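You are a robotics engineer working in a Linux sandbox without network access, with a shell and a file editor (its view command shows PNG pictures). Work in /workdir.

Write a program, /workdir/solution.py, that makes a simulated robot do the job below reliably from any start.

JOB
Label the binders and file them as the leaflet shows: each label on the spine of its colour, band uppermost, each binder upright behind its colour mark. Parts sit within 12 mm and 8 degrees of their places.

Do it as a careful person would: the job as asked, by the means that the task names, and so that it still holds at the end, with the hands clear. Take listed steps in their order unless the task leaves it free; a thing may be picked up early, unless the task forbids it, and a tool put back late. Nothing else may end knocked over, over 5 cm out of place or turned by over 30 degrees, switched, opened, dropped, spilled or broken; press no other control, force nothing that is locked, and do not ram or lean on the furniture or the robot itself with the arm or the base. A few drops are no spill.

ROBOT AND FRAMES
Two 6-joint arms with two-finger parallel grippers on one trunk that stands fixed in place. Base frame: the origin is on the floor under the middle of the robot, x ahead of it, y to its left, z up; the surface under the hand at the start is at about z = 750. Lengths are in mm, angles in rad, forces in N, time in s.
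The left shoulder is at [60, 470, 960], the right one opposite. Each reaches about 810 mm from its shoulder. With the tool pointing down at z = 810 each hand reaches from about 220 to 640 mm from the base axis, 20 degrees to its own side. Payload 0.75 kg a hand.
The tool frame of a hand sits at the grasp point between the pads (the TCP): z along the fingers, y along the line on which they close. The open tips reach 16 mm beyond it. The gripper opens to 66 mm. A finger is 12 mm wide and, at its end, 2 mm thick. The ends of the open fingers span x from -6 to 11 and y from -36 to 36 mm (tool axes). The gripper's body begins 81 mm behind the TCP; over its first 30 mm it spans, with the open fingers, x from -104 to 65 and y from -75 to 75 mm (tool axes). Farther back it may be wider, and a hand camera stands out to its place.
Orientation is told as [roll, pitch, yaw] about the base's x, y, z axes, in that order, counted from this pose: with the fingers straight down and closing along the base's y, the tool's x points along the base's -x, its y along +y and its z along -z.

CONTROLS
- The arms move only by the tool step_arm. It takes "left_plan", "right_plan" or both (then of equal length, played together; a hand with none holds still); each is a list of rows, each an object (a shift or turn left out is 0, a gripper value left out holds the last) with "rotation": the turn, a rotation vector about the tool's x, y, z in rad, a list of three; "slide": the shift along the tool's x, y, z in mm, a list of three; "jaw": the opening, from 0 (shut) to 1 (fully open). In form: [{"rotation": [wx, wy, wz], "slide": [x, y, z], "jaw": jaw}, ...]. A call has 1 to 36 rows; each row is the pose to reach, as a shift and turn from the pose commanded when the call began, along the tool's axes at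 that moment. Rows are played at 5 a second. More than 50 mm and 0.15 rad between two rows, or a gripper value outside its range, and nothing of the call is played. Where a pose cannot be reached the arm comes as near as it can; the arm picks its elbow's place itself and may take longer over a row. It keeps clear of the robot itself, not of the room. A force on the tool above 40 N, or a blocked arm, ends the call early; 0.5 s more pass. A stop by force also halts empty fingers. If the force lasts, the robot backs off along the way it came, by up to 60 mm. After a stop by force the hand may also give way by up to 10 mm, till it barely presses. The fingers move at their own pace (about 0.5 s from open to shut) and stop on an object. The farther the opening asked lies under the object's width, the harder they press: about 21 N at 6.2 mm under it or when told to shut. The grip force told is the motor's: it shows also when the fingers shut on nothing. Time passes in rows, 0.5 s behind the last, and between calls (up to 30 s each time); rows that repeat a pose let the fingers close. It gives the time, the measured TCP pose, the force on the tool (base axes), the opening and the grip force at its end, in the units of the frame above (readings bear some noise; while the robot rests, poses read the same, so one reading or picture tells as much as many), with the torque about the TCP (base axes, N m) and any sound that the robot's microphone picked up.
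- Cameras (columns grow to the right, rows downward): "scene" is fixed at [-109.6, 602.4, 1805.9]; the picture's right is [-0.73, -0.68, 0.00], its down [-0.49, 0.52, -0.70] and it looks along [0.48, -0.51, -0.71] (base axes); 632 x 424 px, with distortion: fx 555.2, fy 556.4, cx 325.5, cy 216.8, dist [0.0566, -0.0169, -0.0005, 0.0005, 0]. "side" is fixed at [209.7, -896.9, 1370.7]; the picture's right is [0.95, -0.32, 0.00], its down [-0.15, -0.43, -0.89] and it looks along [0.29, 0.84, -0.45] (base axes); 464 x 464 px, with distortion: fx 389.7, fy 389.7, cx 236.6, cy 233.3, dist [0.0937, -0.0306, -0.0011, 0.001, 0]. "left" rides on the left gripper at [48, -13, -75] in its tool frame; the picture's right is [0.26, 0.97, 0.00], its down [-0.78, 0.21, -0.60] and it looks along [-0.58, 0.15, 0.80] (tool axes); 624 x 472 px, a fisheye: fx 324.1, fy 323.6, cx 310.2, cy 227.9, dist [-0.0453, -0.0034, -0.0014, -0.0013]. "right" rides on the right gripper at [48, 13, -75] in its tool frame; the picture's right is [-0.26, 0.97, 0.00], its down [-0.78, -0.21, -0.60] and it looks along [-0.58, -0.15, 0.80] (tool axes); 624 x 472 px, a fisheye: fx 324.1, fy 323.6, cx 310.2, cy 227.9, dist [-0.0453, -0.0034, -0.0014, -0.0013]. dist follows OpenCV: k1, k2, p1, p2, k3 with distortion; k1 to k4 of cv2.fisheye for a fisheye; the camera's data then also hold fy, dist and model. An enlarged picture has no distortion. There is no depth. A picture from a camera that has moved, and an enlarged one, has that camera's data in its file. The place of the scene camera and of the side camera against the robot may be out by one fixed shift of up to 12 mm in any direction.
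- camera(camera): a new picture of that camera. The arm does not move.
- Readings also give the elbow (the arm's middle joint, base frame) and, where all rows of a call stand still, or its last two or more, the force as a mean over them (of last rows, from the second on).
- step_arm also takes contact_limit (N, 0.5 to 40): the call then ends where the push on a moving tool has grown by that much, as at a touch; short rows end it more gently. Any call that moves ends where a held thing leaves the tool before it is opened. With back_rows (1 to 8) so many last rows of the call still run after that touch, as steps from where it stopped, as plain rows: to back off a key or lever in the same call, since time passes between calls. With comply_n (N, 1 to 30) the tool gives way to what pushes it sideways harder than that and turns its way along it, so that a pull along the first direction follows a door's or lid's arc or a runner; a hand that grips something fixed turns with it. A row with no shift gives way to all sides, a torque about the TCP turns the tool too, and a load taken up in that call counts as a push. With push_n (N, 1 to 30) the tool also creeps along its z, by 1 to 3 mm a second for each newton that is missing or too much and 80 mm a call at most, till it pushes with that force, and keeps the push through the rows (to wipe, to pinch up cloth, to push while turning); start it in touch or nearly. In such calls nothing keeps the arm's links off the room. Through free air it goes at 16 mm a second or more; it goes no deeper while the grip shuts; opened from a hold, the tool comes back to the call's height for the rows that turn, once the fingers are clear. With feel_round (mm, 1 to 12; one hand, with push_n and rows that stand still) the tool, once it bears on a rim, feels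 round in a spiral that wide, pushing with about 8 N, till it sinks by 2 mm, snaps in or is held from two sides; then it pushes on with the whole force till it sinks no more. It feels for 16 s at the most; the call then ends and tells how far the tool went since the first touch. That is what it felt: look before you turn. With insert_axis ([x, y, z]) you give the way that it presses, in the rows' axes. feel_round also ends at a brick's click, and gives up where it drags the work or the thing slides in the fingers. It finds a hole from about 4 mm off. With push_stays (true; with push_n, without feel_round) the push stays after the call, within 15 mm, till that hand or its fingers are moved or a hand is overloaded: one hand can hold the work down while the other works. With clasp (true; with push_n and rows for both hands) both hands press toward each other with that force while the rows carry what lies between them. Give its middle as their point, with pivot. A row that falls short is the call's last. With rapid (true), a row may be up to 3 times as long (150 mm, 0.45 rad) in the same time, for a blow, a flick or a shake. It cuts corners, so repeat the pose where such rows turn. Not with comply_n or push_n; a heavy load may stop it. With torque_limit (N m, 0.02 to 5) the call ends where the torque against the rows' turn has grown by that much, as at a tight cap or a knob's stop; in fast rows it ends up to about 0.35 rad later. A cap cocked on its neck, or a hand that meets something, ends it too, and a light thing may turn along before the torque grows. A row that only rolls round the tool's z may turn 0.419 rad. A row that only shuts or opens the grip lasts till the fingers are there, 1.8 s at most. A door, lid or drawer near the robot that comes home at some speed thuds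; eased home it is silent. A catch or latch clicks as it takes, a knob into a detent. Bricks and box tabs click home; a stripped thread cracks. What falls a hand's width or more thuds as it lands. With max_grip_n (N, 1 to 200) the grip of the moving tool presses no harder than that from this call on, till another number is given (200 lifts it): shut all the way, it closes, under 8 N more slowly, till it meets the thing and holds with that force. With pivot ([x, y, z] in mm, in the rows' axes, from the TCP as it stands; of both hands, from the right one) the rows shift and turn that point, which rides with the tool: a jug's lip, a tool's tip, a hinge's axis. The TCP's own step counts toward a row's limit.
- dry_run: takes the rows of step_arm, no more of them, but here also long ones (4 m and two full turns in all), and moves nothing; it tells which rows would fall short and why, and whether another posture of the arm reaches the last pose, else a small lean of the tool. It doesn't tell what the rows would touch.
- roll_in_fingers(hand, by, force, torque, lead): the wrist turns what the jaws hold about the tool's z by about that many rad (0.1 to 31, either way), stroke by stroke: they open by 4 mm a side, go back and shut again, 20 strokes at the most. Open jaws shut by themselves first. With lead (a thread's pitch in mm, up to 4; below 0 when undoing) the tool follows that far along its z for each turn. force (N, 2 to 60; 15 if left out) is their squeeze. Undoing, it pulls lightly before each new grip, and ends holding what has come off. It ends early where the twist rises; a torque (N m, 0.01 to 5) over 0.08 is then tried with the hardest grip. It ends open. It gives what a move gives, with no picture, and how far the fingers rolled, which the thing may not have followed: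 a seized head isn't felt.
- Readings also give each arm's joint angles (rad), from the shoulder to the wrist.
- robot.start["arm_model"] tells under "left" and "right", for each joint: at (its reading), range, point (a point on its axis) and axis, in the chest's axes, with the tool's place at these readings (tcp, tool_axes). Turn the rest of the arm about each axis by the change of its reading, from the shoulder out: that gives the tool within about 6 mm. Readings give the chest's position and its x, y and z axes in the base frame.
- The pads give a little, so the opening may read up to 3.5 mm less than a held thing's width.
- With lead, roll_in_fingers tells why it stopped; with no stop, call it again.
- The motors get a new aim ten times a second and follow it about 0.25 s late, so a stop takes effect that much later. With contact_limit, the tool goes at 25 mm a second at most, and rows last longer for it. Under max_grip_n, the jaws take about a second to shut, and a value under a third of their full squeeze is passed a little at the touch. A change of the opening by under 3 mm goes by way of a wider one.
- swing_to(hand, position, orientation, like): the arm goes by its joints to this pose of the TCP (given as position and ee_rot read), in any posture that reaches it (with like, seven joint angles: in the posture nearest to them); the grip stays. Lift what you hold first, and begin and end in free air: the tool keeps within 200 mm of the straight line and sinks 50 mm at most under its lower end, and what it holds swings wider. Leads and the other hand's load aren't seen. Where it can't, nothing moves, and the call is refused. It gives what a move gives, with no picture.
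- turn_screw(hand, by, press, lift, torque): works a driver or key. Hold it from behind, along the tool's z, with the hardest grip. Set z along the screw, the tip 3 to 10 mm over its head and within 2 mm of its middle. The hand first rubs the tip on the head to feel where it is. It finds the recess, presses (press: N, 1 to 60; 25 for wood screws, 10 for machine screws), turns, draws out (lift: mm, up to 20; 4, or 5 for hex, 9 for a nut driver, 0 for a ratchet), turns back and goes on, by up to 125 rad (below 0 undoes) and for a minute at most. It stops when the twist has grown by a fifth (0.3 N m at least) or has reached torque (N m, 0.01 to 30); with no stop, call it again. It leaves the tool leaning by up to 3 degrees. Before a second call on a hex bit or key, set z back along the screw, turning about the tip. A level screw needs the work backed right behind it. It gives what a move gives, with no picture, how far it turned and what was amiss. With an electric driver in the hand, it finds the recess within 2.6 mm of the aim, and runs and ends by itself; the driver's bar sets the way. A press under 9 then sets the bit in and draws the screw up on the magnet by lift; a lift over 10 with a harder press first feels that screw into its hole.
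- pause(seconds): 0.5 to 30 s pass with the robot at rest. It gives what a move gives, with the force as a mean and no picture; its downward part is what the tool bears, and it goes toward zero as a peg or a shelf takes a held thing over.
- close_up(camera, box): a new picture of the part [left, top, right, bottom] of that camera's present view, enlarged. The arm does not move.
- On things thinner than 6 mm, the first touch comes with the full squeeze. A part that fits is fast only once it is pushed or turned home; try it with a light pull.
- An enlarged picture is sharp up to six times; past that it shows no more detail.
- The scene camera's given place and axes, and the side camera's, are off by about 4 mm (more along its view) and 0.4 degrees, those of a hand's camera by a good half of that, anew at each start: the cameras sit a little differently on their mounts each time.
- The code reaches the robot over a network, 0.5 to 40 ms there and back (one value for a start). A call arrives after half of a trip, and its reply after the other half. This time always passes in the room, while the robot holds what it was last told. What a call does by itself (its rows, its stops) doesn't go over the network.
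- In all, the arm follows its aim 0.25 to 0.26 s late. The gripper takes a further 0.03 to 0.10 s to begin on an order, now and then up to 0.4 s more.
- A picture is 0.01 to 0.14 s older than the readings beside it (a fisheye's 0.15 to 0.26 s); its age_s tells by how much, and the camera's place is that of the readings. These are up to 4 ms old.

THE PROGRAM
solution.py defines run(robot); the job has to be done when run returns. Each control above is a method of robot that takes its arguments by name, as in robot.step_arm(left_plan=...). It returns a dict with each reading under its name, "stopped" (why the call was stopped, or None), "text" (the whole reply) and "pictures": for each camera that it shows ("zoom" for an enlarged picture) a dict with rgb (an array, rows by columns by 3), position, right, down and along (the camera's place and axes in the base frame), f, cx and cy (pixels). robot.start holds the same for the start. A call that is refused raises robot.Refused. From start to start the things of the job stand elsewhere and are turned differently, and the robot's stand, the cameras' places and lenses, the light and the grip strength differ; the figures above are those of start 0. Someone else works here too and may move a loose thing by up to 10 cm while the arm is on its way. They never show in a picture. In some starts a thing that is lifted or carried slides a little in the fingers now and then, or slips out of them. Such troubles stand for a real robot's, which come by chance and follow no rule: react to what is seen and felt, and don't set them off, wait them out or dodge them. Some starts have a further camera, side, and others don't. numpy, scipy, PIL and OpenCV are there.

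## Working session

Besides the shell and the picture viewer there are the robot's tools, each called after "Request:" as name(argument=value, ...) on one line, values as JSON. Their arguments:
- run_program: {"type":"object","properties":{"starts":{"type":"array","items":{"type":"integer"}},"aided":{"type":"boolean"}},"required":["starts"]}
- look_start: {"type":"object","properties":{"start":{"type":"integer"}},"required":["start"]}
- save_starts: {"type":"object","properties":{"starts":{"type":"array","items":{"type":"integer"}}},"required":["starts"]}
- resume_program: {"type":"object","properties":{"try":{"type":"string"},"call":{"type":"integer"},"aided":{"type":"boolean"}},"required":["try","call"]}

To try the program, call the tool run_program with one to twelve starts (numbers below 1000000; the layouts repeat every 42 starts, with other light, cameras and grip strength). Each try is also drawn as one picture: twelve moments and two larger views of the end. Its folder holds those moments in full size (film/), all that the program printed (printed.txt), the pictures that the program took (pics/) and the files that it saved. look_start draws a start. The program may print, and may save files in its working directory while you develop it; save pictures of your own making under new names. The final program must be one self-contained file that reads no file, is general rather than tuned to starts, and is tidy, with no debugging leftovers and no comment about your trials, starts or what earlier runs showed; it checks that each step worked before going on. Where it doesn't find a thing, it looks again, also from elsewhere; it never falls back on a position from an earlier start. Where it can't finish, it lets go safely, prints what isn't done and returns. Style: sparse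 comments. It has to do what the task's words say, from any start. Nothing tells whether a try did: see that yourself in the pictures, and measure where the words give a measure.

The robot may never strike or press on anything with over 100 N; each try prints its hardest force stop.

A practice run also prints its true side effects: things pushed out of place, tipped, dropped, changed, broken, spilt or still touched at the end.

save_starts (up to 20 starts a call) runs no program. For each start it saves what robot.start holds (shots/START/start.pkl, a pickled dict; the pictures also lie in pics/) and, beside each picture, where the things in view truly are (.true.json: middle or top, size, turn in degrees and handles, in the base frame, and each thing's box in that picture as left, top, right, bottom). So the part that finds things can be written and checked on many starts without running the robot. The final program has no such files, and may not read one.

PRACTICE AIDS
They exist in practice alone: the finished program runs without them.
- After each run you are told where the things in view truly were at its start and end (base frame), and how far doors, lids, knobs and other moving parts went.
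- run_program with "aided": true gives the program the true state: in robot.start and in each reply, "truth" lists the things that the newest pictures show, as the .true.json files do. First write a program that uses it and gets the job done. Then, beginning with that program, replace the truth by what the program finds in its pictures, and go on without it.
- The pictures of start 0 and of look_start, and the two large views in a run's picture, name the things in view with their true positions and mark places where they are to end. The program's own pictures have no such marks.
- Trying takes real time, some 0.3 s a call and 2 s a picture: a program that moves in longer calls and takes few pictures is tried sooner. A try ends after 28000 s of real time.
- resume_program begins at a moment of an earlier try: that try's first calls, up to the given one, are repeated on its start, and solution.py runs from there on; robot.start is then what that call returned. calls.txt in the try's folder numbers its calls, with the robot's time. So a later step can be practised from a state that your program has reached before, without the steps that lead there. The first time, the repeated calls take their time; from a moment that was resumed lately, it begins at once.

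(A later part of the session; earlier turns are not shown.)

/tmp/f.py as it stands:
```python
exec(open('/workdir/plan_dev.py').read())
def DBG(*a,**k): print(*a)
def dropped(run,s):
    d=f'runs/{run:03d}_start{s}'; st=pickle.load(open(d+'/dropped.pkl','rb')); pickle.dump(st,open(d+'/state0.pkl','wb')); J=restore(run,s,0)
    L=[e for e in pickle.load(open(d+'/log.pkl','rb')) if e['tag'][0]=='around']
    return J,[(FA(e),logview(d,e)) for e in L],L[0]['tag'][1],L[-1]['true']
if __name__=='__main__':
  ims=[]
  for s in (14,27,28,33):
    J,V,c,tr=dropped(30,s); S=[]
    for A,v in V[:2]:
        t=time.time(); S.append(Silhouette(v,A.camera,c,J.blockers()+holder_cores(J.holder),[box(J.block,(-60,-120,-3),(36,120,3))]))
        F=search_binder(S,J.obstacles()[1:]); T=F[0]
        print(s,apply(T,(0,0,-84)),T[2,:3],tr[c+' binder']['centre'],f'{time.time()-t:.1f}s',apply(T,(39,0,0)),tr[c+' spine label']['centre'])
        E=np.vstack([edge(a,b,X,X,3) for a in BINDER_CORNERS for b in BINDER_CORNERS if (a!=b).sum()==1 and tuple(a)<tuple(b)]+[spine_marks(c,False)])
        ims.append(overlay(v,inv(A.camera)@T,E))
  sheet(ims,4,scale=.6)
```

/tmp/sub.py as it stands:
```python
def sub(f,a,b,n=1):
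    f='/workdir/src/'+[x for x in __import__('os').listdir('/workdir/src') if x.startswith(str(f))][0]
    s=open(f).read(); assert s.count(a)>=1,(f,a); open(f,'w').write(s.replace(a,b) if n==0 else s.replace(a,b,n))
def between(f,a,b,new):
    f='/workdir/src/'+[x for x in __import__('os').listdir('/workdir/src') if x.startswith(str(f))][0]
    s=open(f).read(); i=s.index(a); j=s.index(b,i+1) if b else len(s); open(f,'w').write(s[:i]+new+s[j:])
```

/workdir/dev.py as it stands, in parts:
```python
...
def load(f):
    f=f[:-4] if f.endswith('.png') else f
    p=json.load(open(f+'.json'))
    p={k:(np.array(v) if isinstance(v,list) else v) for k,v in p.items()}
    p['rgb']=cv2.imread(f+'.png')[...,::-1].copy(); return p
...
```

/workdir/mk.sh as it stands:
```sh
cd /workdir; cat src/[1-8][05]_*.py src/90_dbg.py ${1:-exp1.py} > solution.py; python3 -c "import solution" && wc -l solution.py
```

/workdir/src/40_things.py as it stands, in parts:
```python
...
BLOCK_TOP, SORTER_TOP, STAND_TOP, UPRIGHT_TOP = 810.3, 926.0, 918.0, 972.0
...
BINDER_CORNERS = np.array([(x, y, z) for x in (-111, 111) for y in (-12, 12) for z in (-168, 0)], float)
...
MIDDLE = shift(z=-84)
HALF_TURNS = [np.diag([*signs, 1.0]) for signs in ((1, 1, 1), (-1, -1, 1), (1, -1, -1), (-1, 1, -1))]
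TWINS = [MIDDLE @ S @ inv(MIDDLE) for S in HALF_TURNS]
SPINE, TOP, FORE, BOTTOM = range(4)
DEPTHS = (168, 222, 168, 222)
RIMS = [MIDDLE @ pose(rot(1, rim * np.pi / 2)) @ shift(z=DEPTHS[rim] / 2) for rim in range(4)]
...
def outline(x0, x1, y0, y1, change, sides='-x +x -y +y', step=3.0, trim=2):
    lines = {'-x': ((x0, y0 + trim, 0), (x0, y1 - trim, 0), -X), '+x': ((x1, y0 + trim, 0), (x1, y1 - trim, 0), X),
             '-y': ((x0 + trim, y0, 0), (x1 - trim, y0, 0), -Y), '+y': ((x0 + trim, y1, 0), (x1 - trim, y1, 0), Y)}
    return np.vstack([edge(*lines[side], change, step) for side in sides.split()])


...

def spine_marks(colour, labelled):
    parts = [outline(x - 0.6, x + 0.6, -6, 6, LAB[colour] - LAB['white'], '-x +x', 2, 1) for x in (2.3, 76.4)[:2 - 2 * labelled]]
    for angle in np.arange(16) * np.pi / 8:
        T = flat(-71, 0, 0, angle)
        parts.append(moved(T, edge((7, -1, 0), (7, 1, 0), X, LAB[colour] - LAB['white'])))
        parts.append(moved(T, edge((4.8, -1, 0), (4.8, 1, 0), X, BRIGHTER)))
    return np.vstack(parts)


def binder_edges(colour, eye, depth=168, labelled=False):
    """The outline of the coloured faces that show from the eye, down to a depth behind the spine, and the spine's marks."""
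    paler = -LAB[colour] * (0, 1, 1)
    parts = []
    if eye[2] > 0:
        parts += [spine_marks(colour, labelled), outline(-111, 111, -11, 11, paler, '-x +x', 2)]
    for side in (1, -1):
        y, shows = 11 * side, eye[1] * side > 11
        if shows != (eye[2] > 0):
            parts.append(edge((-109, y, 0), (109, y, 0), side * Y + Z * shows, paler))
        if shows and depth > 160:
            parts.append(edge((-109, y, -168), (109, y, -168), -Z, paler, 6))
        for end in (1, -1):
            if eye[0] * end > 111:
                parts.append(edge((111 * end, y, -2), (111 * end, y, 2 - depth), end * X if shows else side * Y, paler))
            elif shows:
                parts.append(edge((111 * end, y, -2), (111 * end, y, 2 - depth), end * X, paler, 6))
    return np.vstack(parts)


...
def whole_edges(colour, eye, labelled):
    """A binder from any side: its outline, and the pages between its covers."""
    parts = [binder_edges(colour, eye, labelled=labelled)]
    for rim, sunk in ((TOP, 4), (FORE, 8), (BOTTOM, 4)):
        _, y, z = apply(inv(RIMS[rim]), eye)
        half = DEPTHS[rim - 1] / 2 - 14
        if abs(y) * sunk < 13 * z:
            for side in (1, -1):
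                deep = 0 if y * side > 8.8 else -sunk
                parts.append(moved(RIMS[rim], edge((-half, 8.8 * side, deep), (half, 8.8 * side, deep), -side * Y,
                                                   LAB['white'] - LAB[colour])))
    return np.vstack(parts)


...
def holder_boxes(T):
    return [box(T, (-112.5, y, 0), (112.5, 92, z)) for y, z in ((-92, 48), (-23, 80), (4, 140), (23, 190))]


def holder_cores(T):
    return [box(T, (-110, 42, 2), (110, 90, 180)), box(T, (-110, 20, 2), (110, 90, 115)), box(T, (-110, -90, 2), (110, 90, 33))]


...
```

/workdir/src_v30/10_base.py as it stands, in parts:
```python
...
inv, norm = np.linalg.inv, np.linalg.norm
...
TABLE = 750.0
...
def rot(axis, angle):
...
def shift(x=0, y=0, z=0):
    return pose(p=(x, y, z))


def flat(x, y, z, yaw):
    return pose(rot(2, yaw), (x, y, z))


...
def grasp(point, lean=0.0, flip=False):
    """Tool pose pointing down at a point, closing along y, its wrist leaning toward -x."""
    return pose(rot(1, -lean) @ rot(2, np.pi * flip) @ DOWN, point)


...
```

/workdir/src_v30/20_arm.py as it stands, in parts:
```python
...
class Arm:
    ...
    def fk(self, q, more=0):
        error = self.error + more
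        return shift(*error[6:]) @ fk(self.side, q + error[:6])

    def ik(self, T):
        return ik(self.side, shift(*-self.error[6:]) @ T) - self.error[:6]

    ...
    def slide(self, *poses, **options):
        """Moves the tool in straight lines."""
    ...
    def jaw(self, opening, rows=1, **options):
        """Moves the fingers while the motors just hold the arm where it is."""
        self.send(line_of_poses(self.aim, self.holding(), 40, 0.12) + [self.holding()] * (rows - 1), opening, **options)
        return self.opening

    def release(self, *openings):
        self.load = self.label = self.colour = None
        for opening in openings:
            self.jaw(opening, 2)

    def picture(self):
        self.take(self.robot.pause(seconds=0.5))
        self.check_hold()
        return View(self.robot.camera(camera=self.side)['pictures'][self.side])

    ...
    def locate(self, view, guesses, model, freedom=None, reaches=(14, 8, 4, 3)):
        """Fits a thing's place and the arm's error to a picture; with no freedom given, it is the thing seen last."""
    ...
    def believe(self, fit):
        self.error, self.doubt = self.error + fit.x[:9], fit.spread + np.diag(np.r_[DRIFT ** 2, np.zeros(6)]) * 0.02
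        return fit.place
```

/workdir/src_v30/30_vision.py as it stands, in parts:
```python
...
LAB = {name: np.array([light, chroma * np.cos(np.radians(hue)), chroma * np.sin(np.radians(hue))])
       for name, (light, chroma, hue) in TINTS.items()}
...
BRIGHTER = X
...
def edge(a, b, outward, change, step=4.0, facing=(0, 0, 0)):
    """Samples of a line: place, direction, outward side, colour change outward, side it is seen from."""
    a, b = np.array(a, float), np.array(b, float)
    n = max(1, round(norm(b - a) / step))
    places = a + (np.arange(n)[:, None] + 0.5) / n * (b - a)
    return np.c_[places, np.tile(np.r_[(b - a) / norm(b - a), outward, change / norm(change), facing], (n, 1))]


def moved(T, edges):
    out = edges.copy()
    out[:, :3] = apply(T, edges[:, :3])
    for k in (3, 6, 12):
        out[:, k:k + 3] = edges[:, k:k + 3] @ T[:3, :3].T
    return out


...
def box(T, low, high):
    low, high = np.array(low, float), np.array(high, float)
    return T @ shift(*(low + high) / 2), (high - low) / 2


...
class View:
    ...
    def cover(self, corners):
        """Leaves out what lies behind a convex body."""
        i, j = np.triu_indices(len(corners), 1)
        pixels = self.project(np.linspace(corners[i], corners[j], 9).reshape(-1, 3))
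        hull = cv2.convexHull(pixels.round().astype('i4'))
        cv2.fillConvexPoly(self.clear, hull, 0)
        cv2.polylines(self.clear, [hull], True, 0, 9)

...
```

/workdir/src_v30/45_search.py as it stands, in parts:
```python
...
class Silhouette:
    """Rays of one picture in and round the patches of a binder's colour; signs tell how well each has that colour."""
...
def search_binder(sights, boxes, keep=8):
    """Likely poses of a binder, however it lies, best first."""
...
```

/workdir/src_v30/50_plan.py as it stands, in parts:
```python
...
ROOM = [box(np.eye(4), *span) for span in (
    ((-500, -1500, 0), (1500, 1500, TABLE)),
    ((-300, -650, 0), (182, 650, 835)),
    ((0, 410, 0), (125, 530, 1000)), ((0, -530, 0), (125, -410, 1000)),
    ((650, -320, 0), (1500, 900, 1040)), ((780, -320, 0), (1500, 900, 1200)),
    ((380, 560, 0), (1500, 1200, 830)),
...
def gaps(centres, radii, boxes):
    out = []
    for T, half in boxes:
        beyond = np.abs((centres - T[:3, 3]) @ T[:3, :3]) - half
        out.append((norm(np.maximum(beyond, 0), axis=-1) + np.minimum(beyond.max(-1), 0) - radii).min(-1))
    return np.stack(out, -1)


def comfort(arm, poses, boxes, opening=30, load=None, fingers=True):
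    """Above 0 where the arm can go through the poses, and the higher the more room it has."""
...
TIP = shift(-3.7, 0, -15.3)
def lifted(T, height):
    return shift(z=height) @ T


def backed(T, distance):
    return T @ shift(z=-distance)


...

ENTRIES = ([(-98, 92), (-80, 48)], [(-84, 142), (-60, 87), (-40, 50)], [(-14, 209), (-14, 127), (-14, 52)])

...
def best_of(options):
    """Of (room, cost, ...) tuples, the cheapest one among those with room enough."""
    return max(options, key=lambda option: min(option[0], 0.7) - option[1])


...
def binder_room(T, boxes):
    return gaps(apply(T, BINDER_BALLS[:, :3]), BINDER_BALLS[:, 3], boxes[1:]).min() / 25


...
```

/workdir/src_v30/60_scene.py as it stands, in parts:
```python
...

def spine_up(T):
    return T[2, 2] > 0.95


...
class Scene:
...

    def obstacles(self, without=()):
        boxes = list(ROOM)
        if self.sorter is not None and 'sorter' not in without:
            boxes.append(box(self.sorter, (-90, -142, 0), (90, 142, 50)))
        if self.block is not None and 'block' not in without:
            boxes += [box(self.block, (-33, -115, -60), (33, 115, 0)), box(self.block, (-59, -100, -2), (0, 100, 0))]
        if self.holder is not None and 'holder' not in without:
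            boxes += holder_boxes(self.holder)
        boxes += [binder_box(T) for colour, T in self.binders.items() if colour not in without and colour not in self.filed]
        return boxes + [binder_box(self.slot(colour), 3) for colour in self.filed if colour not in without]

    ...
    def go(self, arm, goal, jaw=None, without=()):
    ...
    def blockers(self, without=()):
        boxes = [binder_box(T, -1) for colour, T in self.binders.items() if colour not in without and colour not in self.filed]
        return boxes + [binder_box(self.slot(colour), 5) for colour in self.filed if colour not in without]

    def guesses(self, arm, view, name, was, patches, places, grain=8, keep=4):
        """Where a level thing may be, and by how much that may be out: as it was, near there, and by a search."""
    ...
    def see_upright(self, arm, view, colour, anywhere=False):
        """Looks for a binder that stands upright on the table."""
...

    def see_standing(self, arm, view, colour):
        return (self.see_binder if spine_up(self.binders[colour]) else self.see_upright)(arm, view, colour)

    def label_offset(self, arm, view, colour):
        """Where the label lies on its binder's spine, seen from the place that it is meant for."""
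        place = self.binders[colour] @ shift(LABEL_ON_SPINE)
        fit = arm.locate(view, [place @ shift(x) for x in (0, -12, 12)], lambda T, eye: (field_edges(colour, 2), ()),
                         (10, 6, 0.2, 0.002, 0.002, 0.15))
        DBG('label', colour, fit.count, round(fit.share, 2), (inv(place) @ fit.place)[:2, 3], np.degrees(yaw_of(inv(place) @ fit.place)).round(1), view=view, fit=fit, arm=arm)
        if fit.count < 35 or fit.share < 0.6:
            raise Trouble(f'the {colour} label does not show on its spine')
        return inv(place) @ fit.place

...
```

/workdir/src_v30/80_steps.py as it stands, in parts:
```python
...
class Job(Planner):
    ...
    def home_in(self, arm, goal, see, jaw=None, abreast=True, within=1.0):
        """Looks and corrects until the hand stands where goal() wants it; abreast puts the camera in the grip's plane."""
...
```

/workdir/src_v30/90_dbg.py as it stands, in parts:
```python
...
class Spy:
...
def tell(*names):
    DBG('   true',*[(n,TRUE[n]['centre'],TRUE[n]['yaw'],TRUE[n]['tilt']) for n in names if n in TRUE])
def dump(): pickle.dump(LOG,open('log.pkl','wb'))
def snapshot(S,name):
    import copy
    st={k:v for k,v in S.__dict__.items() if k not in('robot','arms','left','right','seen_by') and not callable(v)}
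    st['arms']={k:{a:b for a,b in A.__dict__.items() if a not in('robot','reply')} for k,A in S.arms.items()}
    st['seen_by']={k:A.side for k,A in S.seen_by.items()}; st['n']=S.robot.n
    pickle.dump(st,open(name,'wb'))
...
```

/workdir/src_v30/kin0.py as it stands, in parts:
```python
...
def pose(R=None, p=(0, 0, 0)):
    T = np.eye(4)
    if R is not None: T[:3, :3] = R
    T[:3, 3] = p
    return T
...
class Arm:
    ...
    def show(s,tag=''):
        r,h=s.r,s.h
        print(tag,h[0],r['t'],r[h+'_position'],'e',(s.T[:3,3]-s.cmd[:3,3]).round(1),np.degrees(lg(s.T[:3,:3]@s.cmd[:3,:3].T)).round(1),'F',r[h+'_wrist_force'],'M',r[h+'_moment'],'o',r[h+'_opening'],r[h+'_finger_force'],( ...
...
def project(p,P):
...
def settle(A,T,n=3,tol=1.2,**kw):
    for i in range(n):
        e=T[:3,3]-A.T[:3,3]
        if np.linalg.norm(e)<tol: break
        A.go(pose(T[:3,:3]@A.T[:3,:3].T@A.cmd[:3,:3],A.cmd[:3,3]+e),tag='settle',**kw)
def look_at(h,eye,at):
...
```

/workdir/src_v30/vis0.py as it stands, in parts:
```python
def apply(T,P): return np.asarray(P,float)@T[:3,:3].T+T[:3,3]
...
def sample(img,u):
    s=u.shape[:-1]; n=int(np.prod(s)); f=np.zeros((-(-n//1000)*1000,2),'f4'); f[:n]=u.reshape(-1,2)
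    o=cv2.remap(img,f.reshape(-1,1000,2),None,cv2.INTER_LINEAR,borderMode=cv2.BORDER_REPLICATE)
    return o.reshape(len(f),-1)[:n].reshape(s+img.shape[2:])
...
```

View /workdir/v/a.png

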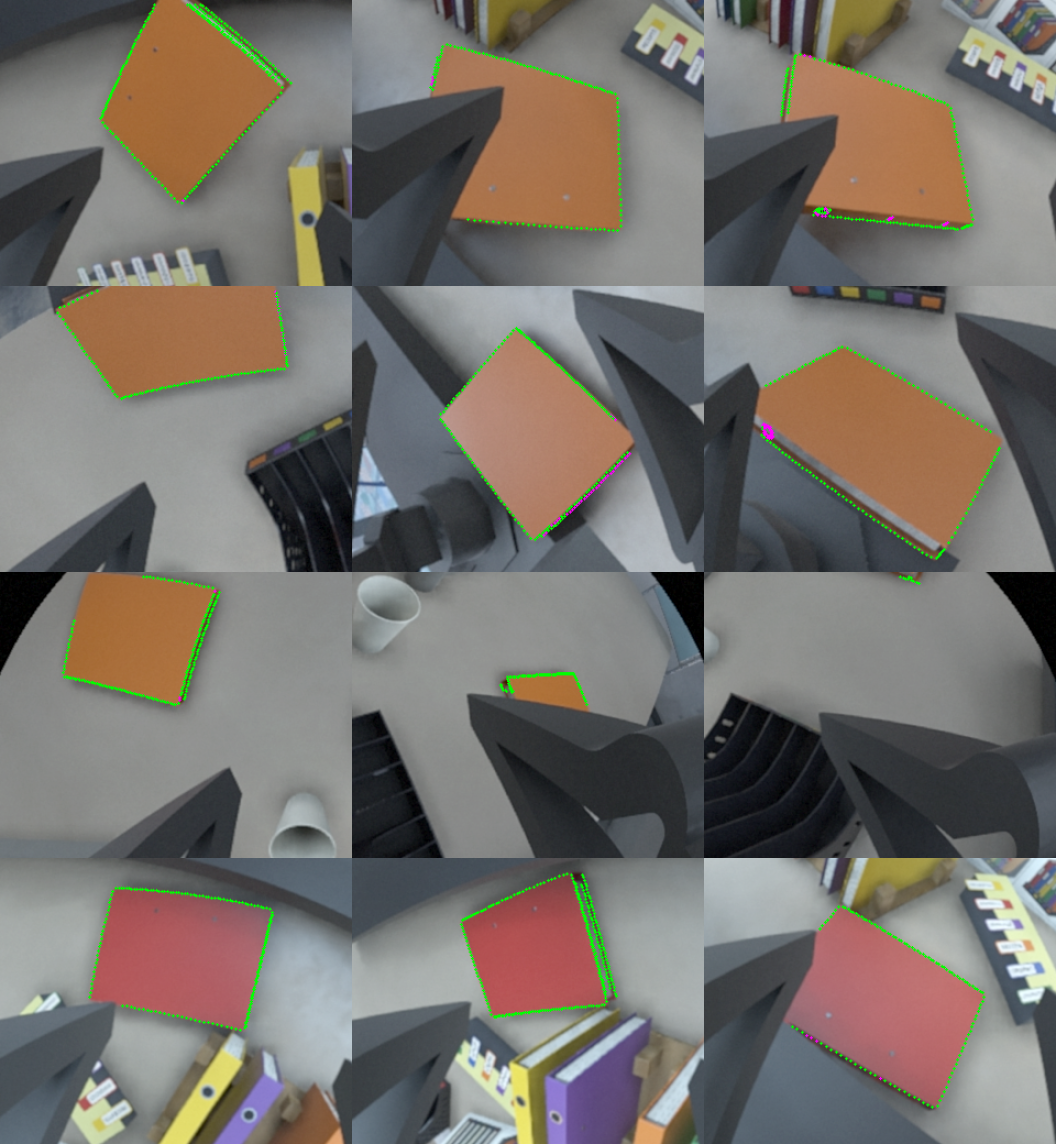

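```bash
cd /workdir; cat > /tmp/r.py <<'EOF'
exec(open('/tmp/f.py').read().split('if __name__')[0])
J,V,c,tr=dropped(30,14)
A,v=V[2]
S=[Silhouette(V[0][1],V[0][0].camera,c,J.blockers()+holder_cores(J.holder),[box(J.block,(-60,-120,-3),(36,120,3))])]
T=search_binder(S,J.obstacles()[1:2]+J.obstacles()[len(ROOM):])[0]
fs=[A.locate(v,[T@W],lambda T,eye:(whole_edges(c,eye,c in J.laid),J.blockers()+holder_cores(J.holder)),(10,10,10,.08,.08,.08),(24,14,8,4,3)) for W in TWINS]
f=max(fs,key=lambda f:f.merit); cam=A.fk(A.q,f.x[:9])@A.mount; print('eye',apply(inv(f.place),cam[:3,3]))
side=np.sign(apply(inv(f.place),cam[:3,3])[1])
xs,zs=np.meshgrid(np.arange(-70,70,.25),np.arange(0,-60,-.25)); P=np.stack([xs,0*xs+11*side,zs],-1)
u=v.project(apply(inv(cam)@f.place,P.reshape(-1,3))).reshape(*xs.shape,2)
L=sample(v.lab,u); ch=np.hypot(L[...,1],L[...,2]); m=ch<0.6*np.median(ch); m[:40]=0
n,lab,st,ce=cv2.connectedComponentsWithStats(m.astype('u1'))
for k in range(1,n): print(ce[k][0]*.25-70,-ce[k][1]*.25,np.sqrt(st[k,4]/np.pi)*.25,L[int(ce[k][1]),int(ce[k][0])],np.median(L.reshape(-1,3),0))
EOF
python3 /tmp/r.py
```

```text
   search -150.0 -150.0 -150.0 -150.0 -150.0 -150.0 -150.0 -150.0
eye [-193.09  270.89  109.89]
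-41.98073899371069 -29.75746855345912 3.5570799788317498 [47.56  5.14  3.2 ] [43.72 23.31 33.64]
39.56460674157303 -30.0374531835206 2.304733439183804 [35.53 11.31 14.6 ] [43.72 23.31 33.64]
-67.1355421686747 -54.08855421686747 4.976794954453741 [14.45  3.05  3.63] [43.72 23.31 33.64]
```

```bash
cd /workdir; cat > /tmp/e.py <<'EOF'
exec(open('/tmp/sub.py').read())
between(40,"def spine_marks(","def binder_edges(",'''def circle(T, radius, change, n):
    return np.vstack([moved(T @ flat(0, 0, 0, angle), edge((radius, -1, 0), (radius, 1, 0), X, change))
                      for angle in np.arange(n) * 2 * np.pi / n])


def spine_marks(colour, labelled):
    parts = [outline(x - 0.6, x + 0.6, -6, 6, LAB[colour] - LAB['white'], '-x +x', 2, 1) for x in (2.3, 76.4)[:2 - 2 * labelled]]
    return np.vstack(parts + [circle(shift(-71), 7, LAB[colour] - LAB['white'], 16), circle(shift(-71), 4.8, BRIGHTER, 16)])


''')
sub(40,'''    """A binder from any side: its outline, and the pages between its covers."""
    parts = [binder_edges(colour, eye, labelled=labelled)]
''','''    """A binder from any side: its outline, the pages between its covers, and the rivets in its back."""
    parts = [binder_edges(colour, eye, labelled=labelled)]
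    if eye[1] > 60:
        parts += [circle(pose(rot(0, -np.pi / 2), (x, 11, -30)), 2.7, LAB[colour] * (0, 1, 1), 8) for x in (-40, 40)]
''')
sub(50,"ENTRIES = ",'''def raising(binder, rim, along, pitch, lean, flip):
    """Binder and tool poses on the way up from lying flat, with the fingers on the rim of the upper cover."""
    start = binder @ RIMS[rim] @ HALF_TURNS[int(binder[2, 1] < 0)]
    foot, grip = shift(0, -11, -DEPTHS[rim]), grasp((0, 0, -11 if rim == FORE else -7), lean, flip) @ TIP
    angles = np.radians(np.arange(0, 91, 10))
    rims = np.array([start @ foot @ pose(rot(0, -angle)) @ inv(foot) for angle in angles])
    tools = [T @ shift(along, 11) @ pose(rot(0, -max(pitch - angle, 0))) @ grip for T, angle in zip(rims, angles)]
    return rims @ inv(start) @ binder, np.array(tools)


ENTRIES = ''')
sub(60,"def spine_up(T):",'''def upper_rim(T):
    return int(np.argmax([(T @ rim)[2, 2] for rim in RIMS]))


def squarely(T):
    """Whether a binder is known to stand or lie on one of its faces."""
    return np.abs(T[2, :3]).max() > 1 - 1e-9


def spine_up(T):''')
sub(60,"    return T[2, 2] > 0.95","    return squarely(T) and T[2, 2] > 0.5")
between(60,"    def see_standing(","    def label_offset(",'''    def settled(self, T):
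        """A binder's pose, made exact where it stands or lies on the table or stands in the sorter."""
        middle, axis = T @ MIDDLE, np.argmax(np.abs(T[2, :3]))
        up = T[:3, axis] * np.sign(T[2, axis])
        floor = TABLE
        if self.sorter is not None and gaps(middle[None, :3, 3] * (1, 1, 0) + TABLE * Z, 0, [self.sorter_box()]) < 0:
            floor += SORTER_TOP - STAND_TOP
        height = floor + (111, 11, 84)[axis]
        in_holder = gaps(middle[None, :3, 3] * (1, 1, 0) + TABLE * Z, 0, holder_boxes(self.holder)).min() < 20
        if up[2] < 0.997 or abs(middle[2, 3] - height) > 12 or in_holder:
            return T
        upright = Rotation.align_vectors([Z], [up])[0].as_matrix() @ T[:3, :3]
        return pose(upright, (*middle[:2, 3], height)) @ inv(MIDDLE)

    def see_anyhow(self, arm, view, colour, guesses=None):
        """Looks for a binder in any position: near where it was, or at one of the guesses."""
        blockers = self.blockers((colour,)) + holder_cores(self.holder)

        def model(T, eye):
            return whole_edges(colour, eye, colour in self.laid), blockers

        def fit(T, doubt, reaches):
            free = np.ones(3) if not squarely(T) else np.abs(T[2, :3]).round()
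            freedom = np.r_[np.where(free * squarely(T), 0.7, doubt), np.where(free, doubt / 130, 0.004)]
            return arm.locate(view, [T], model, freedom, reaches)

        def merit(found):
            return -1 if found is None else found.merit

        best = max((fit(T, 10, (24, 14, 8, 4, 3)) for T in guesses or [self.binders[colour]]), key=merit)
        if best is None:
            return False
        twins = [fit(self.settled(best.place) @ S, 5, (10, 6, 3)) for S in TWINS]
        best = max(twins, key=lambda found: merit(found) + 5 * (found is twins[0]))
        if best is None:
            return False
        DBG('anyhow', colour, best.count, round(best.share, 2), round(best.strain), [round(merit(f)) for f in twins], apply(best.place, (0, 0, -84)), best.place[2, :3] * 100, view=view, fit=best, arm=arm)
        if best.count < 60 or best.share < 0.62:
            return False
        self.binders[colour], self.seen_by[colour] = self.settled(arm.believe(best)), arm
        return True

    def see_standing(self, arm, view, colour):
        binder = self.binders[colour]
        if squarely(binder) and binder[2, 0] > 0.5:
            return self.see_upright(arm, view, colour)
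        return (self.see_binder if spine_up(binder) else self.see_anyhow)(arm, view, colour)

''')
sub(60,"""            boxes.append(box(self.sorter, (-90, -142, 0), (90, 142, 50)))""","""            boxes.append(self.sorter_box())""")
sub(60,"""    def obstacles(""","""    def sorter_box(self):
        return box(self.sorter, (-90, -142, -1), (90, 142, 50))

    def obstacles(""")
EOF
python3 /tmp/e.py; cat > /tmp/g.py <<'EOF'
exec(open('/tmp/f.py').read().split('if __name__')[0])
def DBG(*a,**k): print('   ',*a)
for s in (14,27,28,33):
    J,V,c,tr=dropped(30,s); S=[]
    A,v=V[0]
    S=[Silhouette(v,A.camera,c,J.blockers()+holder_cores(J.holder),[box(J.block,(-60,-120,-3),(36,120,3))])]
    F=search_binder(S,J.obstacles()[1:2]+J.obstacles()[len(ROOM):])
    print(s,c,tr[c+' binder']['centre'])
    for k,(A,v) in enumerate(V): J.see_anyhow(A,v,c,None if k else F[:1])
    T=J.binders[c]; print(T,squarely(T)); pickle.dump(T,open(f'/tmp/fallen{s}.pkl','wb'))
    if s==33:
      boxes=J.obstacles((c,))
      for rim in (1,2,3):
        for A in J.arms.values():
          o=[]
          for pitch in (30,40,50):
            for lean in (-30,0,30):
              for flip in (0,1):
                B,W=raising(T,rim,0,np.radians(pitch),np.radians(lean),flip)
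                r=comfort(A,np.concatenate([backed(W[:1],50),W]),boxes,20,fingers=False)
                if r>0: o.append((pitch,lean,flip,round(float(r),2)))
          print(rim,A.side,round(min(binder_room(b,boxes) for b in B),2),o)
EOF
python3 /tmp/g.py
```

```text
       search -150.0 -150.0 -150.0 -150.0 -150.0 -150.0 -150.0 -150.0
14 orange [307.0, 79.0, 802.0]
    anyhow orange 252 0.99 0 [211, 201, 249, 239] [307.13  78.74 802.43] [-38.4   92.33  -0.15]
    anyhow orange 131 0.98 0 [123, 104, 129, 116] [305.6   77.04 802.2 ] [-37.41 -92.74  -0.03]
    anyhow orange 221 0.87 0 [179, 164, 192, 153] [306.03  76.   801.46] [-37.71  92.62  -0.31]
[[  0.64   0.26  -0.73 244.93]
 [ -0.67  -0.28  -0.69  18.36]
 [ -0.38   0.93  -0.   801.21]
 [  0.     0.     0.     1.  ]] False
       search -144.0 -144.0 -144.0 -144.0 -144.0 -144.0 -143.0 -143.0
27 orange [245.0, -475.0, 803.0]
    anyhow orange 109 1.0 0 [109, 95, 82, 89] [ 239.14 -478.35  802.98] [  0.67 -84.43 -53.58]
    anyhow orange 166 0.74 0 [123, 121, 108, 118] [ 240.02 -476.37  802.7 ] [ -1.54 -83.74 -54.64]
    anyhow orange 139 0.82 0 [92, 85, 104, 114] [ 240.55 -474.79  801.63] [ -0.25 -84.92  52.81]
[[   0.02   -0.53   -0.85  169.23]
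 [   1.      0.01    0.02 -473.32]
 [  -0.     -0.85    0.53  845.98]
 [   0.      0.      0.      1.  ]] False
       search -113.0 -113.0 -113.0 -113.0 -113.0 -113.0 -113.0 -113.0
28 orange [377.0, -813.0, 761.0]
    anyhow orange 167 0.7 0 [116, 109, 102, 109] [ 370.5  -819.31  761.  ] [   0.07 -100.      0.  ]
    anyhow orange 83 1.0 0 [83, 70, 65, 65] [ 373.63 -817.96  761.01] [   0.02 -100.     -0.  ]
    anyhow orange 8 1.0 0 [8, 8, 6, 6] [ 374.27 -816.33  761.  ] [   0. -100.    0.]
[[  -0.36    0.      0.93  451.88]
 [  -0.93    0.     -0.36 -848.49]
 [  -0.     -1.     -0.    761.  ]
 [   0.      0.      0.      1.  ]] True
       search -130.0 -130.0 -130.0 -130.0 -130.0 -130.0 -130.0 -129.0
33 red [291.0, 73.0, 761.0]
    anyhow red 207 1.0 0 [187, 172, 207, 191] [289.42  70.48 761.  ] [ -0.02 100.    -0.  ]
    anyhow red 283 0.99 0 [281, 269, 269, 254] [289.75  69.72 761.02] [ -0.03 100.    -0.01]
    anyhow red 129 0.74 0 [95, 81, 98, 88] [291.98  71.51 760.97] [ -0.   100.     0.02]
[[  0.15   0.    -0.99 208.93]
 [ -0.99   0.    -0.15  58.91]
 [  0.     1.     0.   761.  ]
 [  0.     0.     0.     1.  ]] True
1 left -0.28 []
1 right -0.28 []
2 left -0.46 []
2 right -0.46 []
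3 left -0.27 []
3 right -0.27 []
```

```bash
cd /workdir; cat > /tmp/g2.py <<'EOF'
exec(open('/tmp/f.py').read().split('if __name__')[0])
J,V,c,tr=dropped(30,33); T=pickle.load(open('/tmp/fallen33.pkl','rb')); boxes=J.obstacles((c,))
print(J.block[:2,3],J.sorter[:2,3],J.holder[:2,3])
M=T@MIDDLE
def opts(T):
  out={}
  for rim in (1,2,3):
    o=[]
    for A in J.arms.values():
      for pitch in (35,):
        for lean in (-30,0,30):
          for flip in (0,1):
            B,W=raising(T,rim,0,np.radians(pitch),np.radians(lean),flip)
            r=min(comfort(A,np.concatenate([backed(W[:1],50),W]),boxes,20,fingers=False),binder_room(B[0],boxes)+1)
            o.append((round(float(r),1),A.side[0],lean,flip))
    out[rim]=max(o)
  return out
for x,y in ((300,-50),(300,-150),(340,-220)):
  for yaw in range(0,180,30):
    P=shift(x,y)@pose(rot(2,np.radians(yaw)))@shift(*-M[:3,3]*(1,1,0))@T
    print(x,y,'fore dir',np.degrees(np.arctan2(-P[1,2],-P[0,2])).round(),opts(P))
EOF
python3 /tmp/g2.py
```

```text
[491.74 -18.56] [490.03 276.42] [ 603.61 -407.47]
300 -50 fore dir 9.0 {1: (-0.6, 'r', 30, 1), 2: (-0.2, 'l', -30, 0), 3: (-2.0, 'r', -30, 0)}
300 -50 fore dir 39.0 {1: (0.1, 'r', 30, 0), 2: (-0.0, 'l', -30, 0), 3: (-1.6, 'r', 0, 0)}
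300 -50 fore dir 69.0 {1: (0.2, 'r', 30, 0), 2: (-0.5, 'l', -30, 1), 3: (-0.0, 'r', -30, 0)}
300 -50 fore dir 99.0 {1: (-0.9, 'l', -30, 1), 2: (-1.4, 'r', -30, 0), 3: (-0.1, 'r', -30, 1)}
300 -50 fore dir 129.0 {1: (-0.1, 'l', -30, 0), 2: (-1.1, 'r', 0, 0), 3: (-0.5, 'r', -30, 1)}
300 -50 fore dir 159.0 {1: (-0.9, 'l', -30, 0), 2: (-0.1, 'r', -30, 0), 3: (-1.0, 'r', 30, 1)}
300 -150 fore dir 9.0 {1: (0.6, 'r', 0, 0), 2: (0.1, 'r', 30, 0), 3: (-0.2, 'r', -30, 0)}
300 -150 fore dir 39.0 {1: (0.3, 'r', 0, 0), 2: (-0.5, 'l', -30, 0), 3: (-0.0, 'r', -30, 0)}
300 -150 fore dir 69.0 {1: (0.2, 'r', 30, 0), 2: (-1.1, 'r', -30, 0), 3: (-0.0, 'r', -30, 0)}
300 -150 fore dir 99.0 {1: (-0.2, 'r', 30, 1), 2: (-0.9, 'r', 0, 0), 3: (-0.2, 'r', 0, 0)}
300 -150 fore dir 129.0 {1: (-1.1, 'l', -30, 0), 2: (-0.0, 'r', 0, 0), 3: (-0.0, 'r', 30, 0)}
300 -150 fore dir 159.0 {1: (-1.8, 'r', -30, 1), 2: (-0.0, 'r', 0, 0), 3: (-0.0, 'r', 30, 0)}
340 -220 fore dir 9.0 {1: (0.6, 'r', 0, 0), 2: (-0.0, 'r', 30, 0), 3: (-0.2, 'r', -30, 1)}
340 -220 fore dir 39.0 {1: (-0.0, 'r', 30, 1), 2: (-1.1, 'r', 30, 1), 3: (-0.0, 'r', 0, 0)}
340 -220 fore dir 69.0 {1: (-0.1, 'r', 0, 1), 2: (-0.3, 'r', -30, 0), 3: (-0.0, 'r', 30, 0)}
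340 -220 fore dir 99.0 {1: (-0.8, 'r', 30, 1), 2: (0.1, 'r', 0, 0), 3: (-0.0, 'r', 0, 0)}
340 -220 fore dir 129.0 {1: (-1.7, 'r', 30, 1), 2: (-0.0, 'r', 30, 1), 3: (-0.0, 'r', 30, 0)}
340 -220 fore dir 159.0 {1: (-0.9, 'r', -30, 0), 2: (-0.1, 'r', -30, 1), 3: (0.5, 'r', 0, 0)}
```

```bash
cd /workdir; sed -i 's/for pitch in (35,):/for pitch in (55,):/; s/for x,y in ((300,-50),(300,-150),(340,-220)):/for x,y in ((291,71),(300,-50),(310,-170)):/; s/range(0,180,30)/range(0,360,45)/' /tmp/g2.py; python3 /tmp/g2.py
```

```text
[491.74 -18.56] [490.03 276.42] [ 603.61 -407.47]
291 71 fore dir 9.0 {1: (-1.5, 'l', 30, 1), 2: (-0.4, 'l', 0, 1), 3: (-0.0, 'l', -30, 1)}
291 71 fore dir 54.0 {1: (-0.2, 'r', 30, 1), 2: (-0.2, 'l', 0, 0), 3: (-0.2, 'l', 30, 0)}
291 71 fore dir 99.0 {1: (-0.1, 'l', 0, 0), 2: (-0.0, 'l', 0, 0), 3: (-0.0, 'l', 30, 1)}
291 71 fore dir 144.0 {1: (-0.1, 'l', 0, 0), 2: (-0.1, 'l', 30, 0), 3: (-0.4, 'l', 0, 1)}
291 71 fore dir -171.0 {1: (-0.0, 'l', -30, 1), 2: (-0.0, 'l', 30, 1), 3: (-1.5, 'l', 30, 1)}
291 71 fore dir -126.0 {1: (-0.2, 'l', 30, 0), 2: (-0.9, 'l', 0, 0), 3: (-0.2, 'r', 30, 1)}
291 71 fore dir -81.0 {1: (-0.0, 'l', 30, 1), 2: (-0.9, 'l', 30, 1), 3: (-0.1, 'l', 0, 0)}
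291 71 fore dir -36.0 {1: (-0.4, 'l', 0, 1), 2: (-0.0, 'r', 30, 1), 3: (-0.1, 'l', 0, 0)}
300 -50 fore dir 9.0 {1: (-0.6, 'r', 30, 1), 2: (-0.5, 'l', -30, 1), 3: (-0.9, 'r', -30, 0)}
300 -50 fore dir 54.0 {1: (0.1, 'r', 30, 0), 2: (-0.0, 'l', -30, 0), 3: (-0.3, 'r', -30, 0)}
300 -50 fore dir 99.0 {1: (-0.1, 'l', -30, 0), 2: (-0.5, 'r', -30, 1), 3: (-0.1, 'r', -30, 1)}
300 -50 fore dir 144.0 {1: (-0.1, 'l', -30, 0), 2: (-0.0, 'r', -30, 0), 3: (-0.8, 'l', 30, 1)}
300 -50 fore dir -171.0 {1: (-0.9, 'r', -30, 0), 2: (-0.0, 'l', 30, 1), 3: (-0.6, 'r', 30, 1)}
300 -50 fore dir -126.0 {1: (-0.3, 'r', -30, 0), 2: (0.1, 'r', -30, 0), 3: (0.1, 'r', 30, 0)}
300 -50 fore dir -81.0 {1: (-0.1, 'r', -30, 1), 2: (0.5, 'r', 0, 0), 3: (-0.1, 'l', -30, 0)}
300 -50 fore dir -36.0 {1: (-0.8, 'l', 30, 1), 2: (0.3, 'r', 30, 0), 3: (-0.1, 'l', -30, 0)}
310 -170 fore dir 9.0 {1: (1.0, 'r', 0, 0), 2: (1.0, 'r', 30, 0), 3: (0.3, 'r', 0, 0)}
310 -170 fore dir 54.0 {1: (0.5, 'r', 30, 0), 2: (-0.5, 'r', 0, 1), 3: (-0.0, 'r', -30, 0)}
310 -170 fore dir 99.0 {1: (0.7, 'r', 30, 1), 2: (0.6, 'r', 0, 1), 3: (-0.3, 'r', 30, 0)}
310 -170 fore dir 144.0 {1: (-0.9, 'r', -30, 1), 2: (-0.0, 'r', 0, 0), 3: (0.5, 'r', -30, 0)}
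310 -170 fore dir -171.0 {1: (0.3, 'r', 0, 0), 2: (-0.4, 'r', 30, 0), 3: (1.0, 'r', 0, 0)}
310 -170 fore dir -126.0 {1: (-0.0, 'r', -30, 0), 2: (0.5, 'r', -30, 0), 3: (0.5, 'r', 30, 0)}
310 -170 fore dir -81.0 {1: (-0.3, 'r', 30, 0), 2: (0.7, 'r', 0, 0), 3: (0.7, 'r', 30, 1)}
310 -170 fore dir -36.0 {1: (0.5, 'r', -30, 0), 2: (0.7, 'r', 0, 0), 3: (-0.9, 'r', -30, 1)}
```

```bash
cd /workdir; cat > exp_res.py <<'EOF'
def restore(robot,path):
    st=pickle.load(open(path,'rb')); J=Job(Spy(robot)); J.robot.n=st['n']
    for k,v in st.items():
        if k=='arms':
            for side,d in v.items(): J.arms[side].__dict__.update(d)
        elif k=='seen_by': J.seen_by={a:J.arms[b] for a,b in v.items()}
        elif k!='n': setattr(J,k,v)
    return J
EOF
cat exp_res.py > exp2.py; cat >> exp2.py <<'EOF'
def look(S,arm,c):
    pts=apply(S.binders[c],BINDER_CORNERS*(1.1,1,1))
    r=S.look_at(arm,pts,330,lambda v:S.see_anyhow(arm,v,c)); tell(c+' binder'); return r
def run(robot):
    S=restore(robot,'/workdir/runs/030_start33/dropped.pkl'); c='red'; S.binders[c]=pickle.load(open('/tmp/fallen33.pkl','rb'))
    try:
        arm=S.left; look(S,arm,c)
        M=apply(S.binders[c],(0,0,-84))+11*Z
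        for k,(arm,a,b) in enumerate(((S.left,M+(0,50,0),M+(10,-70,0)),(S.right,None,(310,-220,772)))):
            if a is None: a=apply(S.binders[c],(0,0,-84))+(0,-50,11)
            opts=[]
            for yaw in np.radians(range(-180,180,30)):
              for lean in (0,.25):
                G=flat(0,0,0,yaw)@grasp((0,0,0),lean)@TIP
                opts.append((comfort(arm,[lifted(shift(*a)@G,50),shift(*a)@G,shift(*b)@G,lifted(shift(*b)@G,50)],S.obstacles((c,)),0,fingers=False),.1*lean+.05*np.abs(arm.ik(shift(*a)@G)-arm.q).max(),G))
            room,_,G=best_of(opts); DBG('room',room)
            S.go(arm,lifted(shift(*a)@G,40),0); arm.settle(lifted(shift(*a)@G,8),2); arm.slide(lifted(shift(*a)@G,-7),step=5); show(arm,'pressed',shift(*a)@G)
            arm.slide(lifted(shift(*b)@G,-7),step=12); show(arm,'dragged',shift(*b)@G); arm.slide(lifted(arm.pose,50),step=15)
            S.binders[c]=shift(*(np.array(b)-a))@S.binders[c]; DBG('expect',apply(S.binders[c],(0,0,-84))); look(S,arm,c)
        snapshot(S,'dragged.pkl'); print(S.robot.n)
    except Exception as e:
        import traceback; print(traceback.format_exc()[-600:])
    finally: dump()
EOF
bash mk.sh exp2.py
```

```text
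1958 solution.py
```

Request:
resume_program(try="030_start33", call=50, aided=true)

```text
start 33: the program ran to its end; ended at 67 s after 0 calls; force stops 0; side effects: none; picture: runs/031_start33/film.png
truly, at the start (base frame, mm): binder holder middle [602.0, -410.0, 845.0], turned -121.0 degrees; red binder middle [487.0, 256.0, 842.0], turned -101.0 degrees; red spine label middle [503.0, 42.0, 810.0], turned -126.0 degrees; blue binder middle [513.0, 386.0, 842.0], turned -101.0 degrees; blue spine label middle [439.0, -46.0, 810.0], turned -126.0 degrees; yellow binder middle [470.0, 170.0, 842.0], turned -101.0 degrees; yellow spine label middle [524.0, 71.0, 810.0], turned -126.0 degrees; green binder middle [504.0, 343.0, 842.0], turned -101.0 degrees; green spine label middle [418.0, -75.0, 810.0], turned -126.0 degrees; purple binder middle [478.0, 213.0, 842.0], turned -101.0 degrees; purple spine label middle [482.0, 13.0, 810.0], turned -126.0 degrees; orange binder middle [496.0, 299.0, 842.0], turned -101.0 degrees; orange spine label middle [461.0, -17.0, 810.0], turned -126.0 degrees; label block middle [492.0, -17.0, 780.0], turned -126.0 degrees; leaflet middle [689.0, -43.0, 889.0], turned -87.0 degrees; slotted sorter middle [491.0, 278.0, 775.0], turned -101.0 degrees
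truly, at the end (base frame, mm): binder holder middle [602.0, -410.0, 845.0], turned -121.0 degrees; red binder middle [291.0, 73.0, 761.0], turned 108.0 degrees; red spine label middle [503.0, 42.0, 810.0], turned -126.0 degrees; blue binder middle [513.0, 386.0, 842.0], turned -101.0 degrees; blue spine label middle [439.0, -46.0, 810.0], turned -126.0 degrees; yellow binder middle [472.0, 170.0, 842.0], turned -102.0 degrees; yellow spine label middle [524.0, 71.0, 810.0], turned -126.0 degrees; green binder middle [504.0, 343.0, 842.0], turned -101.0 degrees; green spine label middle [418.0, -75.0, 810.0], turned -126.0 degrees; purple binder middle [478.0, 213.0, 842.0], turned -101.0 degrees; purple spine label middle [482.0, 13.0, 810.0], turned -126.0 degrees; orange binder middle [496.0, 299.0, 842.0], turned -101.0 degrees; orange spine label middle [461.0, -17.0, 810.0], turned -126.0 degrees; label block middle [492.0, -17.0, 780.0], turned -126.0 degrees
 v:S.see_anyhow(arm,v,c)); tell(c+' binder'); return r
  File "solution.py", line 1362, in look_at
    tried.append(viewpoint(arm, points, self.obstacles(), distance * (1 + 0.2 * attempt), tried, attempt, slant))
                 ~~~~~~~~~^^^^^^^^^^^^^^^^^^^^^^^^^^^^^^^^^^^^^^^^^^^^^^^^^^^^^^^^^^^^^^^^^^^^^^^^^^^^^^^^^^^^^^
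  File "solution.py", line 966, in viewpoint
    view = arm.blank_view(arm.widest or arm.opening)
  File "solution.py", line 339, in blank_view
    view = View(self.robot.start['pictures'][self.side])
                ~~~~~~~~~~~~~~~~~~~~~~~~~~~~^^^^^^^^^^^
KeyError: 'left'
```

```bash
cd /workdir; sed -i "s|    for k,v in st.items():|    J.robot.start=dict(robot.start,pictures=pickle.load(open('/workdir/shots/0/start.pkl','rb'))['pictures'])\n    for k,v in st.items():|" exp_res.py; (cat exp_res.py; sed -n '/^def look/,$p' exp2.py) > /tmp/x; mv /tmp/x exp2.py; bash mk.sh exp2.py
```

```text
1959 solution.py
```

Request:
resume_program(try="030_start33", call=50, aided=true)

```text
start 33: the program ran to its end; ended at 101 s after 21 calls; force stops 0; side effects: none; picture: runs/032_start33/film.png
truly, at the start (base frame, mm): binder holder middle [602.0, -410.0, 845.0], turned -121.0 degrees; red binder middle [487.0, 256.0, 842.0], turned -101.0 degrees; red spine label middle [503.0, 42.0, 810.0], turned -126.0 degrees; blue binder middle [513.0, 386.0, 842.0], turned -101.0 degrees; blue spine label middle [439.0, -46.0, 810.0], turned -126.0 degrees; yellow binder middle [470.0, 170.0, 842.0], turned -101.0 degrees; yellow spine label middle [524.0, 71.0, 810.0], turned -126.0 degrees; green binder middle [504.0, 343.0, 842.0], turned -101.0 degrees; green spine label middle [418.0, -75.0, 810.0], turned -126.0 degrees; purple binder middle [478.0, 213.0, 842.0], turned -101.0 degrees; purple spine label middle [482.0, 13.0, 810.0], turned -126.0 degrees; orange binder middle [496.0, 299.0, 842.0], turned -101.0 degrees; orange spine label middle [461.0, -17.0, 810.0], turned -126.0 degrees; label block middle [492.0, -17.0, 780.0],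 turned -126.0 degrees; leaflet middle [689.0, -43.0, 889.0], turned -87.0 degrees; slotted sorter middle [491.0, 278.0, 775.0], turned -101.0 degrees
truly, at the end (base frame, mm): binder holder middle [602.0, -410.0, 845.0], turned -121.0 degrees; red binder middle [314.0, -159.0, 761.0], turned 35.0 degrees; red spine label middle [503.0, 42.0, 810.0], turned -126.0 degrees; blue binder middle [513.0, 386.0, 842.0], turned -101.0 degrees; blue spine label middle [440.0, -46.0, 810.0], turned -126.0 degrees; yellow binder middle [472.0, 170.0, 842.0], turned -102.0 degrees; yellow spine label middle [524.0, 71.0, 810.0], turned -126.0 degrees; green binder middle [504.0, 343.0, 842.0], turned -101.0 degrees; green spine label middle [419.0, -75.0, 810.0], turned -126.0 degrees; purple binder middle [478.0, 213.0, 842.0], turned -101.0 degrees; purple spine label middle [482.0, 13.0, 810.0], turned -126.0 degrees; orange binder middle [496.0, 299.0, 842.0], turned -101.0 degrees; orange spine label middle [461.0, -17.0, 810.0], turned -126.0 degrees; label block middle [492.0, -17.0, 780.0], turned -126.0 degrees; leaflet middle [689.0, -43.0, 889.0], turned -87.0 degrees; lower shell middle [460.0, 553.0, 760.0], turned -90.0 degrees
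71
```

```bash
cd /workdir; cut -c1-200 runs/032_start33/dbg.txt
```

```text
anyhow red 135 1.0 0 [135, 127, 132, 118] [289.3  72.2 761. ] [ -0. 100.  -0.]  #53
   true ('red binder', [291.0, 73.0, 761.0], 108.0, 90) 
room 1.0 
pressed l 75.0 [290.9 118.  788.5] e [ 1.5 -0.6  1.2] 0.5 F [-1.8  3.9 15.7] o 0.0 18.0   
dragged l 77.9 [302.   -1.7 788.6] e [ 2.6 -0.2  1.3] 0.3 F [-3.1  8.6  7.1] o 0.0 18.2   
expect [299.3 -47.8 761. ] 
anyhow red 185 0.99 0 [183, 175, 163, 154] [300.3 -26.5 761. ] [  0. 100.   0.]  #61
   true ('red binder', [301.0, -24.0, 761.0], -54.0, 90) 
room 1.0 
pressed r 92.8 [304.3 -75.3 789.2] e [0.3 1.2 1.9] 0.5 F [-1.9 -4.2 16. ] o 0.0 16.8   
dragged r 95.9 [ 317.4 -210.3  789.5] e [3.7 9.7 2.2] 2.2 F [2.2 8.2 8.5] o 0.0 17.9   
expect [ 310. -170.  761.] 
anyhow red 144 0.99 1 [142, 130, 123, 109] [ 309.8 -160.7  761.1] [ -0. 100.  -0.]  #71
   true ('red binder', [314.0, -159.0, 761.0], 35.0, 90) 
```

```bash
cd /workdir; cat exp_res.py > exp2.py; cat >> exp2.py <<'EOF'
def look(S,arm,c):
    pts=apply(S.binders[c],BINDER_CORNERS*(1.1,1,1))
    r=S.look_at(arm,pts,330,lambda v:S.see_anyhow(arm,v,c)); tell(c+' binder'); return r
def run(robot):
    S=restore(robot,'/workdir/runs/032_start33/dragged.pkl'); c='red'; arm=S.right
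    try:
        boxes=S.obstacles((c,)); opts=[]
        for lean in (-.5,-.25,0,.25,.5):
            for flip in (0,1):
                a=(RIM,0,np.radians(PITCH),lean,flip); B,W=raising(S.binders[c],*a)
                opts.append((comfort(arm,np.concatenate([backed(W[:1],50),W]),boxes,26,fingers=False),.3*abs(lean),a))
        room,_,a=best_of(opts); DBG('room',room,a)
        S.home_in(arm,lambda:backed(raising(S.binders[c],*a)[1][0],50),lambda v:S.see_anyhow(arm,v,c),26,False)
        B,W=raising(S.binders[c],*a)
        arm.settle(backed(W[0],20),1); arm.slide(W[0],step=6); show(arm,'in',W[0]); arm.picture(); tell('red binder')
        arm.jaw(0,3,max_grip_n=8); show(arm,'shut',W[0]); arm.picture(); tell('red binder')
        for k in (3,6,9):
            arm.slide(*W[k-2:k+1],step=10); show(arm,'up',W[k]); arm.picture(); tell('red binder')
        arm.release(12); arm.slide(backed(arm.pose,50),step=15); S.binders[c]=S.settled(B[-1]); DBG('expect',apply(B[-1],(0,0,-84))); look(S,arm,c)
        snapshot(S,'raised.pkl'); print(S.robot.n)
    except Exception as e:
        import traceback; print(traceback.format_exc()[-600:])
    finally: dump()
RIM,PITCH=2,55
EOF
bash mk.sh exp2.py
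```

```text
1960 solution.py
```

Request:
resume_program(try="032_start33", call=71, aided=true)

```text
start 33: the program ran to its end; ended at 141 s after 33 calls; force stops 0; side effects: none; picture: runs/033_start33/film.png
truly, at the start (base frame, mm): binder holder middle [602.0, -410.0, 845.0], turned -121.0 degrees; red binder middle [487.0, 256.0, 842.0], turned -101.0 degrees; red spine label middle [503.0, 42.0, 810.0], turned -126.0 degrees; blue binder middle [513.0, 386.0, 842.0], turned -101.0 degrees; blue spine label middle [439.0, -46.0, 810.0], turned -126.0 degrees; yellow binder middle [470.0, 170.0, 842.0], turned -101.0 degrees; yellow spine label middle [524.0, 71.0, 810.0], turned -126.0 degrees; green binder middle [504.0, 343.0, 842.0], turned -101.0 degrees; green spine label middle [418.0, -75.0, 810.0], turned -126.0 degrees; purple binder middle [478.0, 213.0, 842.0], turned -101.0 degrees; purple spine label middle [482.0, 13.0, 810.0], turned -126.0 degrees; orange binder middle [496.0, 299.0, 842.0], turned -101.0 degrees; orange spine label middle [461.0, -17.0, 810.0], turned -126.0 degrees; label block middle [492.0, -17.0, 780.0], turned -126.0 degrees; leaflet middle [689.0, -43.0, 889.0], turned -87.0 degrees; slotted sorter middle [491.0, 278.0, 775.0], turned -101.0 degrees
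truly, at the end (base frame, mm): binder holder middle [602.0, -410.0, 845.0], turned -121.0 degrees; red binder middle [311.0, -159.0, 761.0], turned -163.0 degrees; red spine label middle [503.0, 42.0, 810.0], turned -126.0 degrees; blue binder middle [513.0, 386.0, 842.0], turned -101.0 degrees; blue spine label middle [440.0, -46.0, 810.0], turned -126.0 degrees; yellow binder middle [472.0, 170.0, 842.0], turned -102.0 degrees; yellow spine label middle [524.0, 71.0, 810.0], turned -126.0 degrees; green binder middle [504.0, 343.0, 842.0], turned -101.0 degrees; green spine label middle [419.0, -75.0, 810.0], turned -126.0 degrees; purple binder middle [478.0, 213.0, 842.0], turned -101.0 degrees; purple spine label middle [482.0, 13.0, 810.0], turned -126.0 degrees; orange binder middle [496.0, 299.0, 842.0], turned -101.0 degrees; orange spine label middle [461.0, -17.0, 810.0], turned -126.0 degrees
104
```

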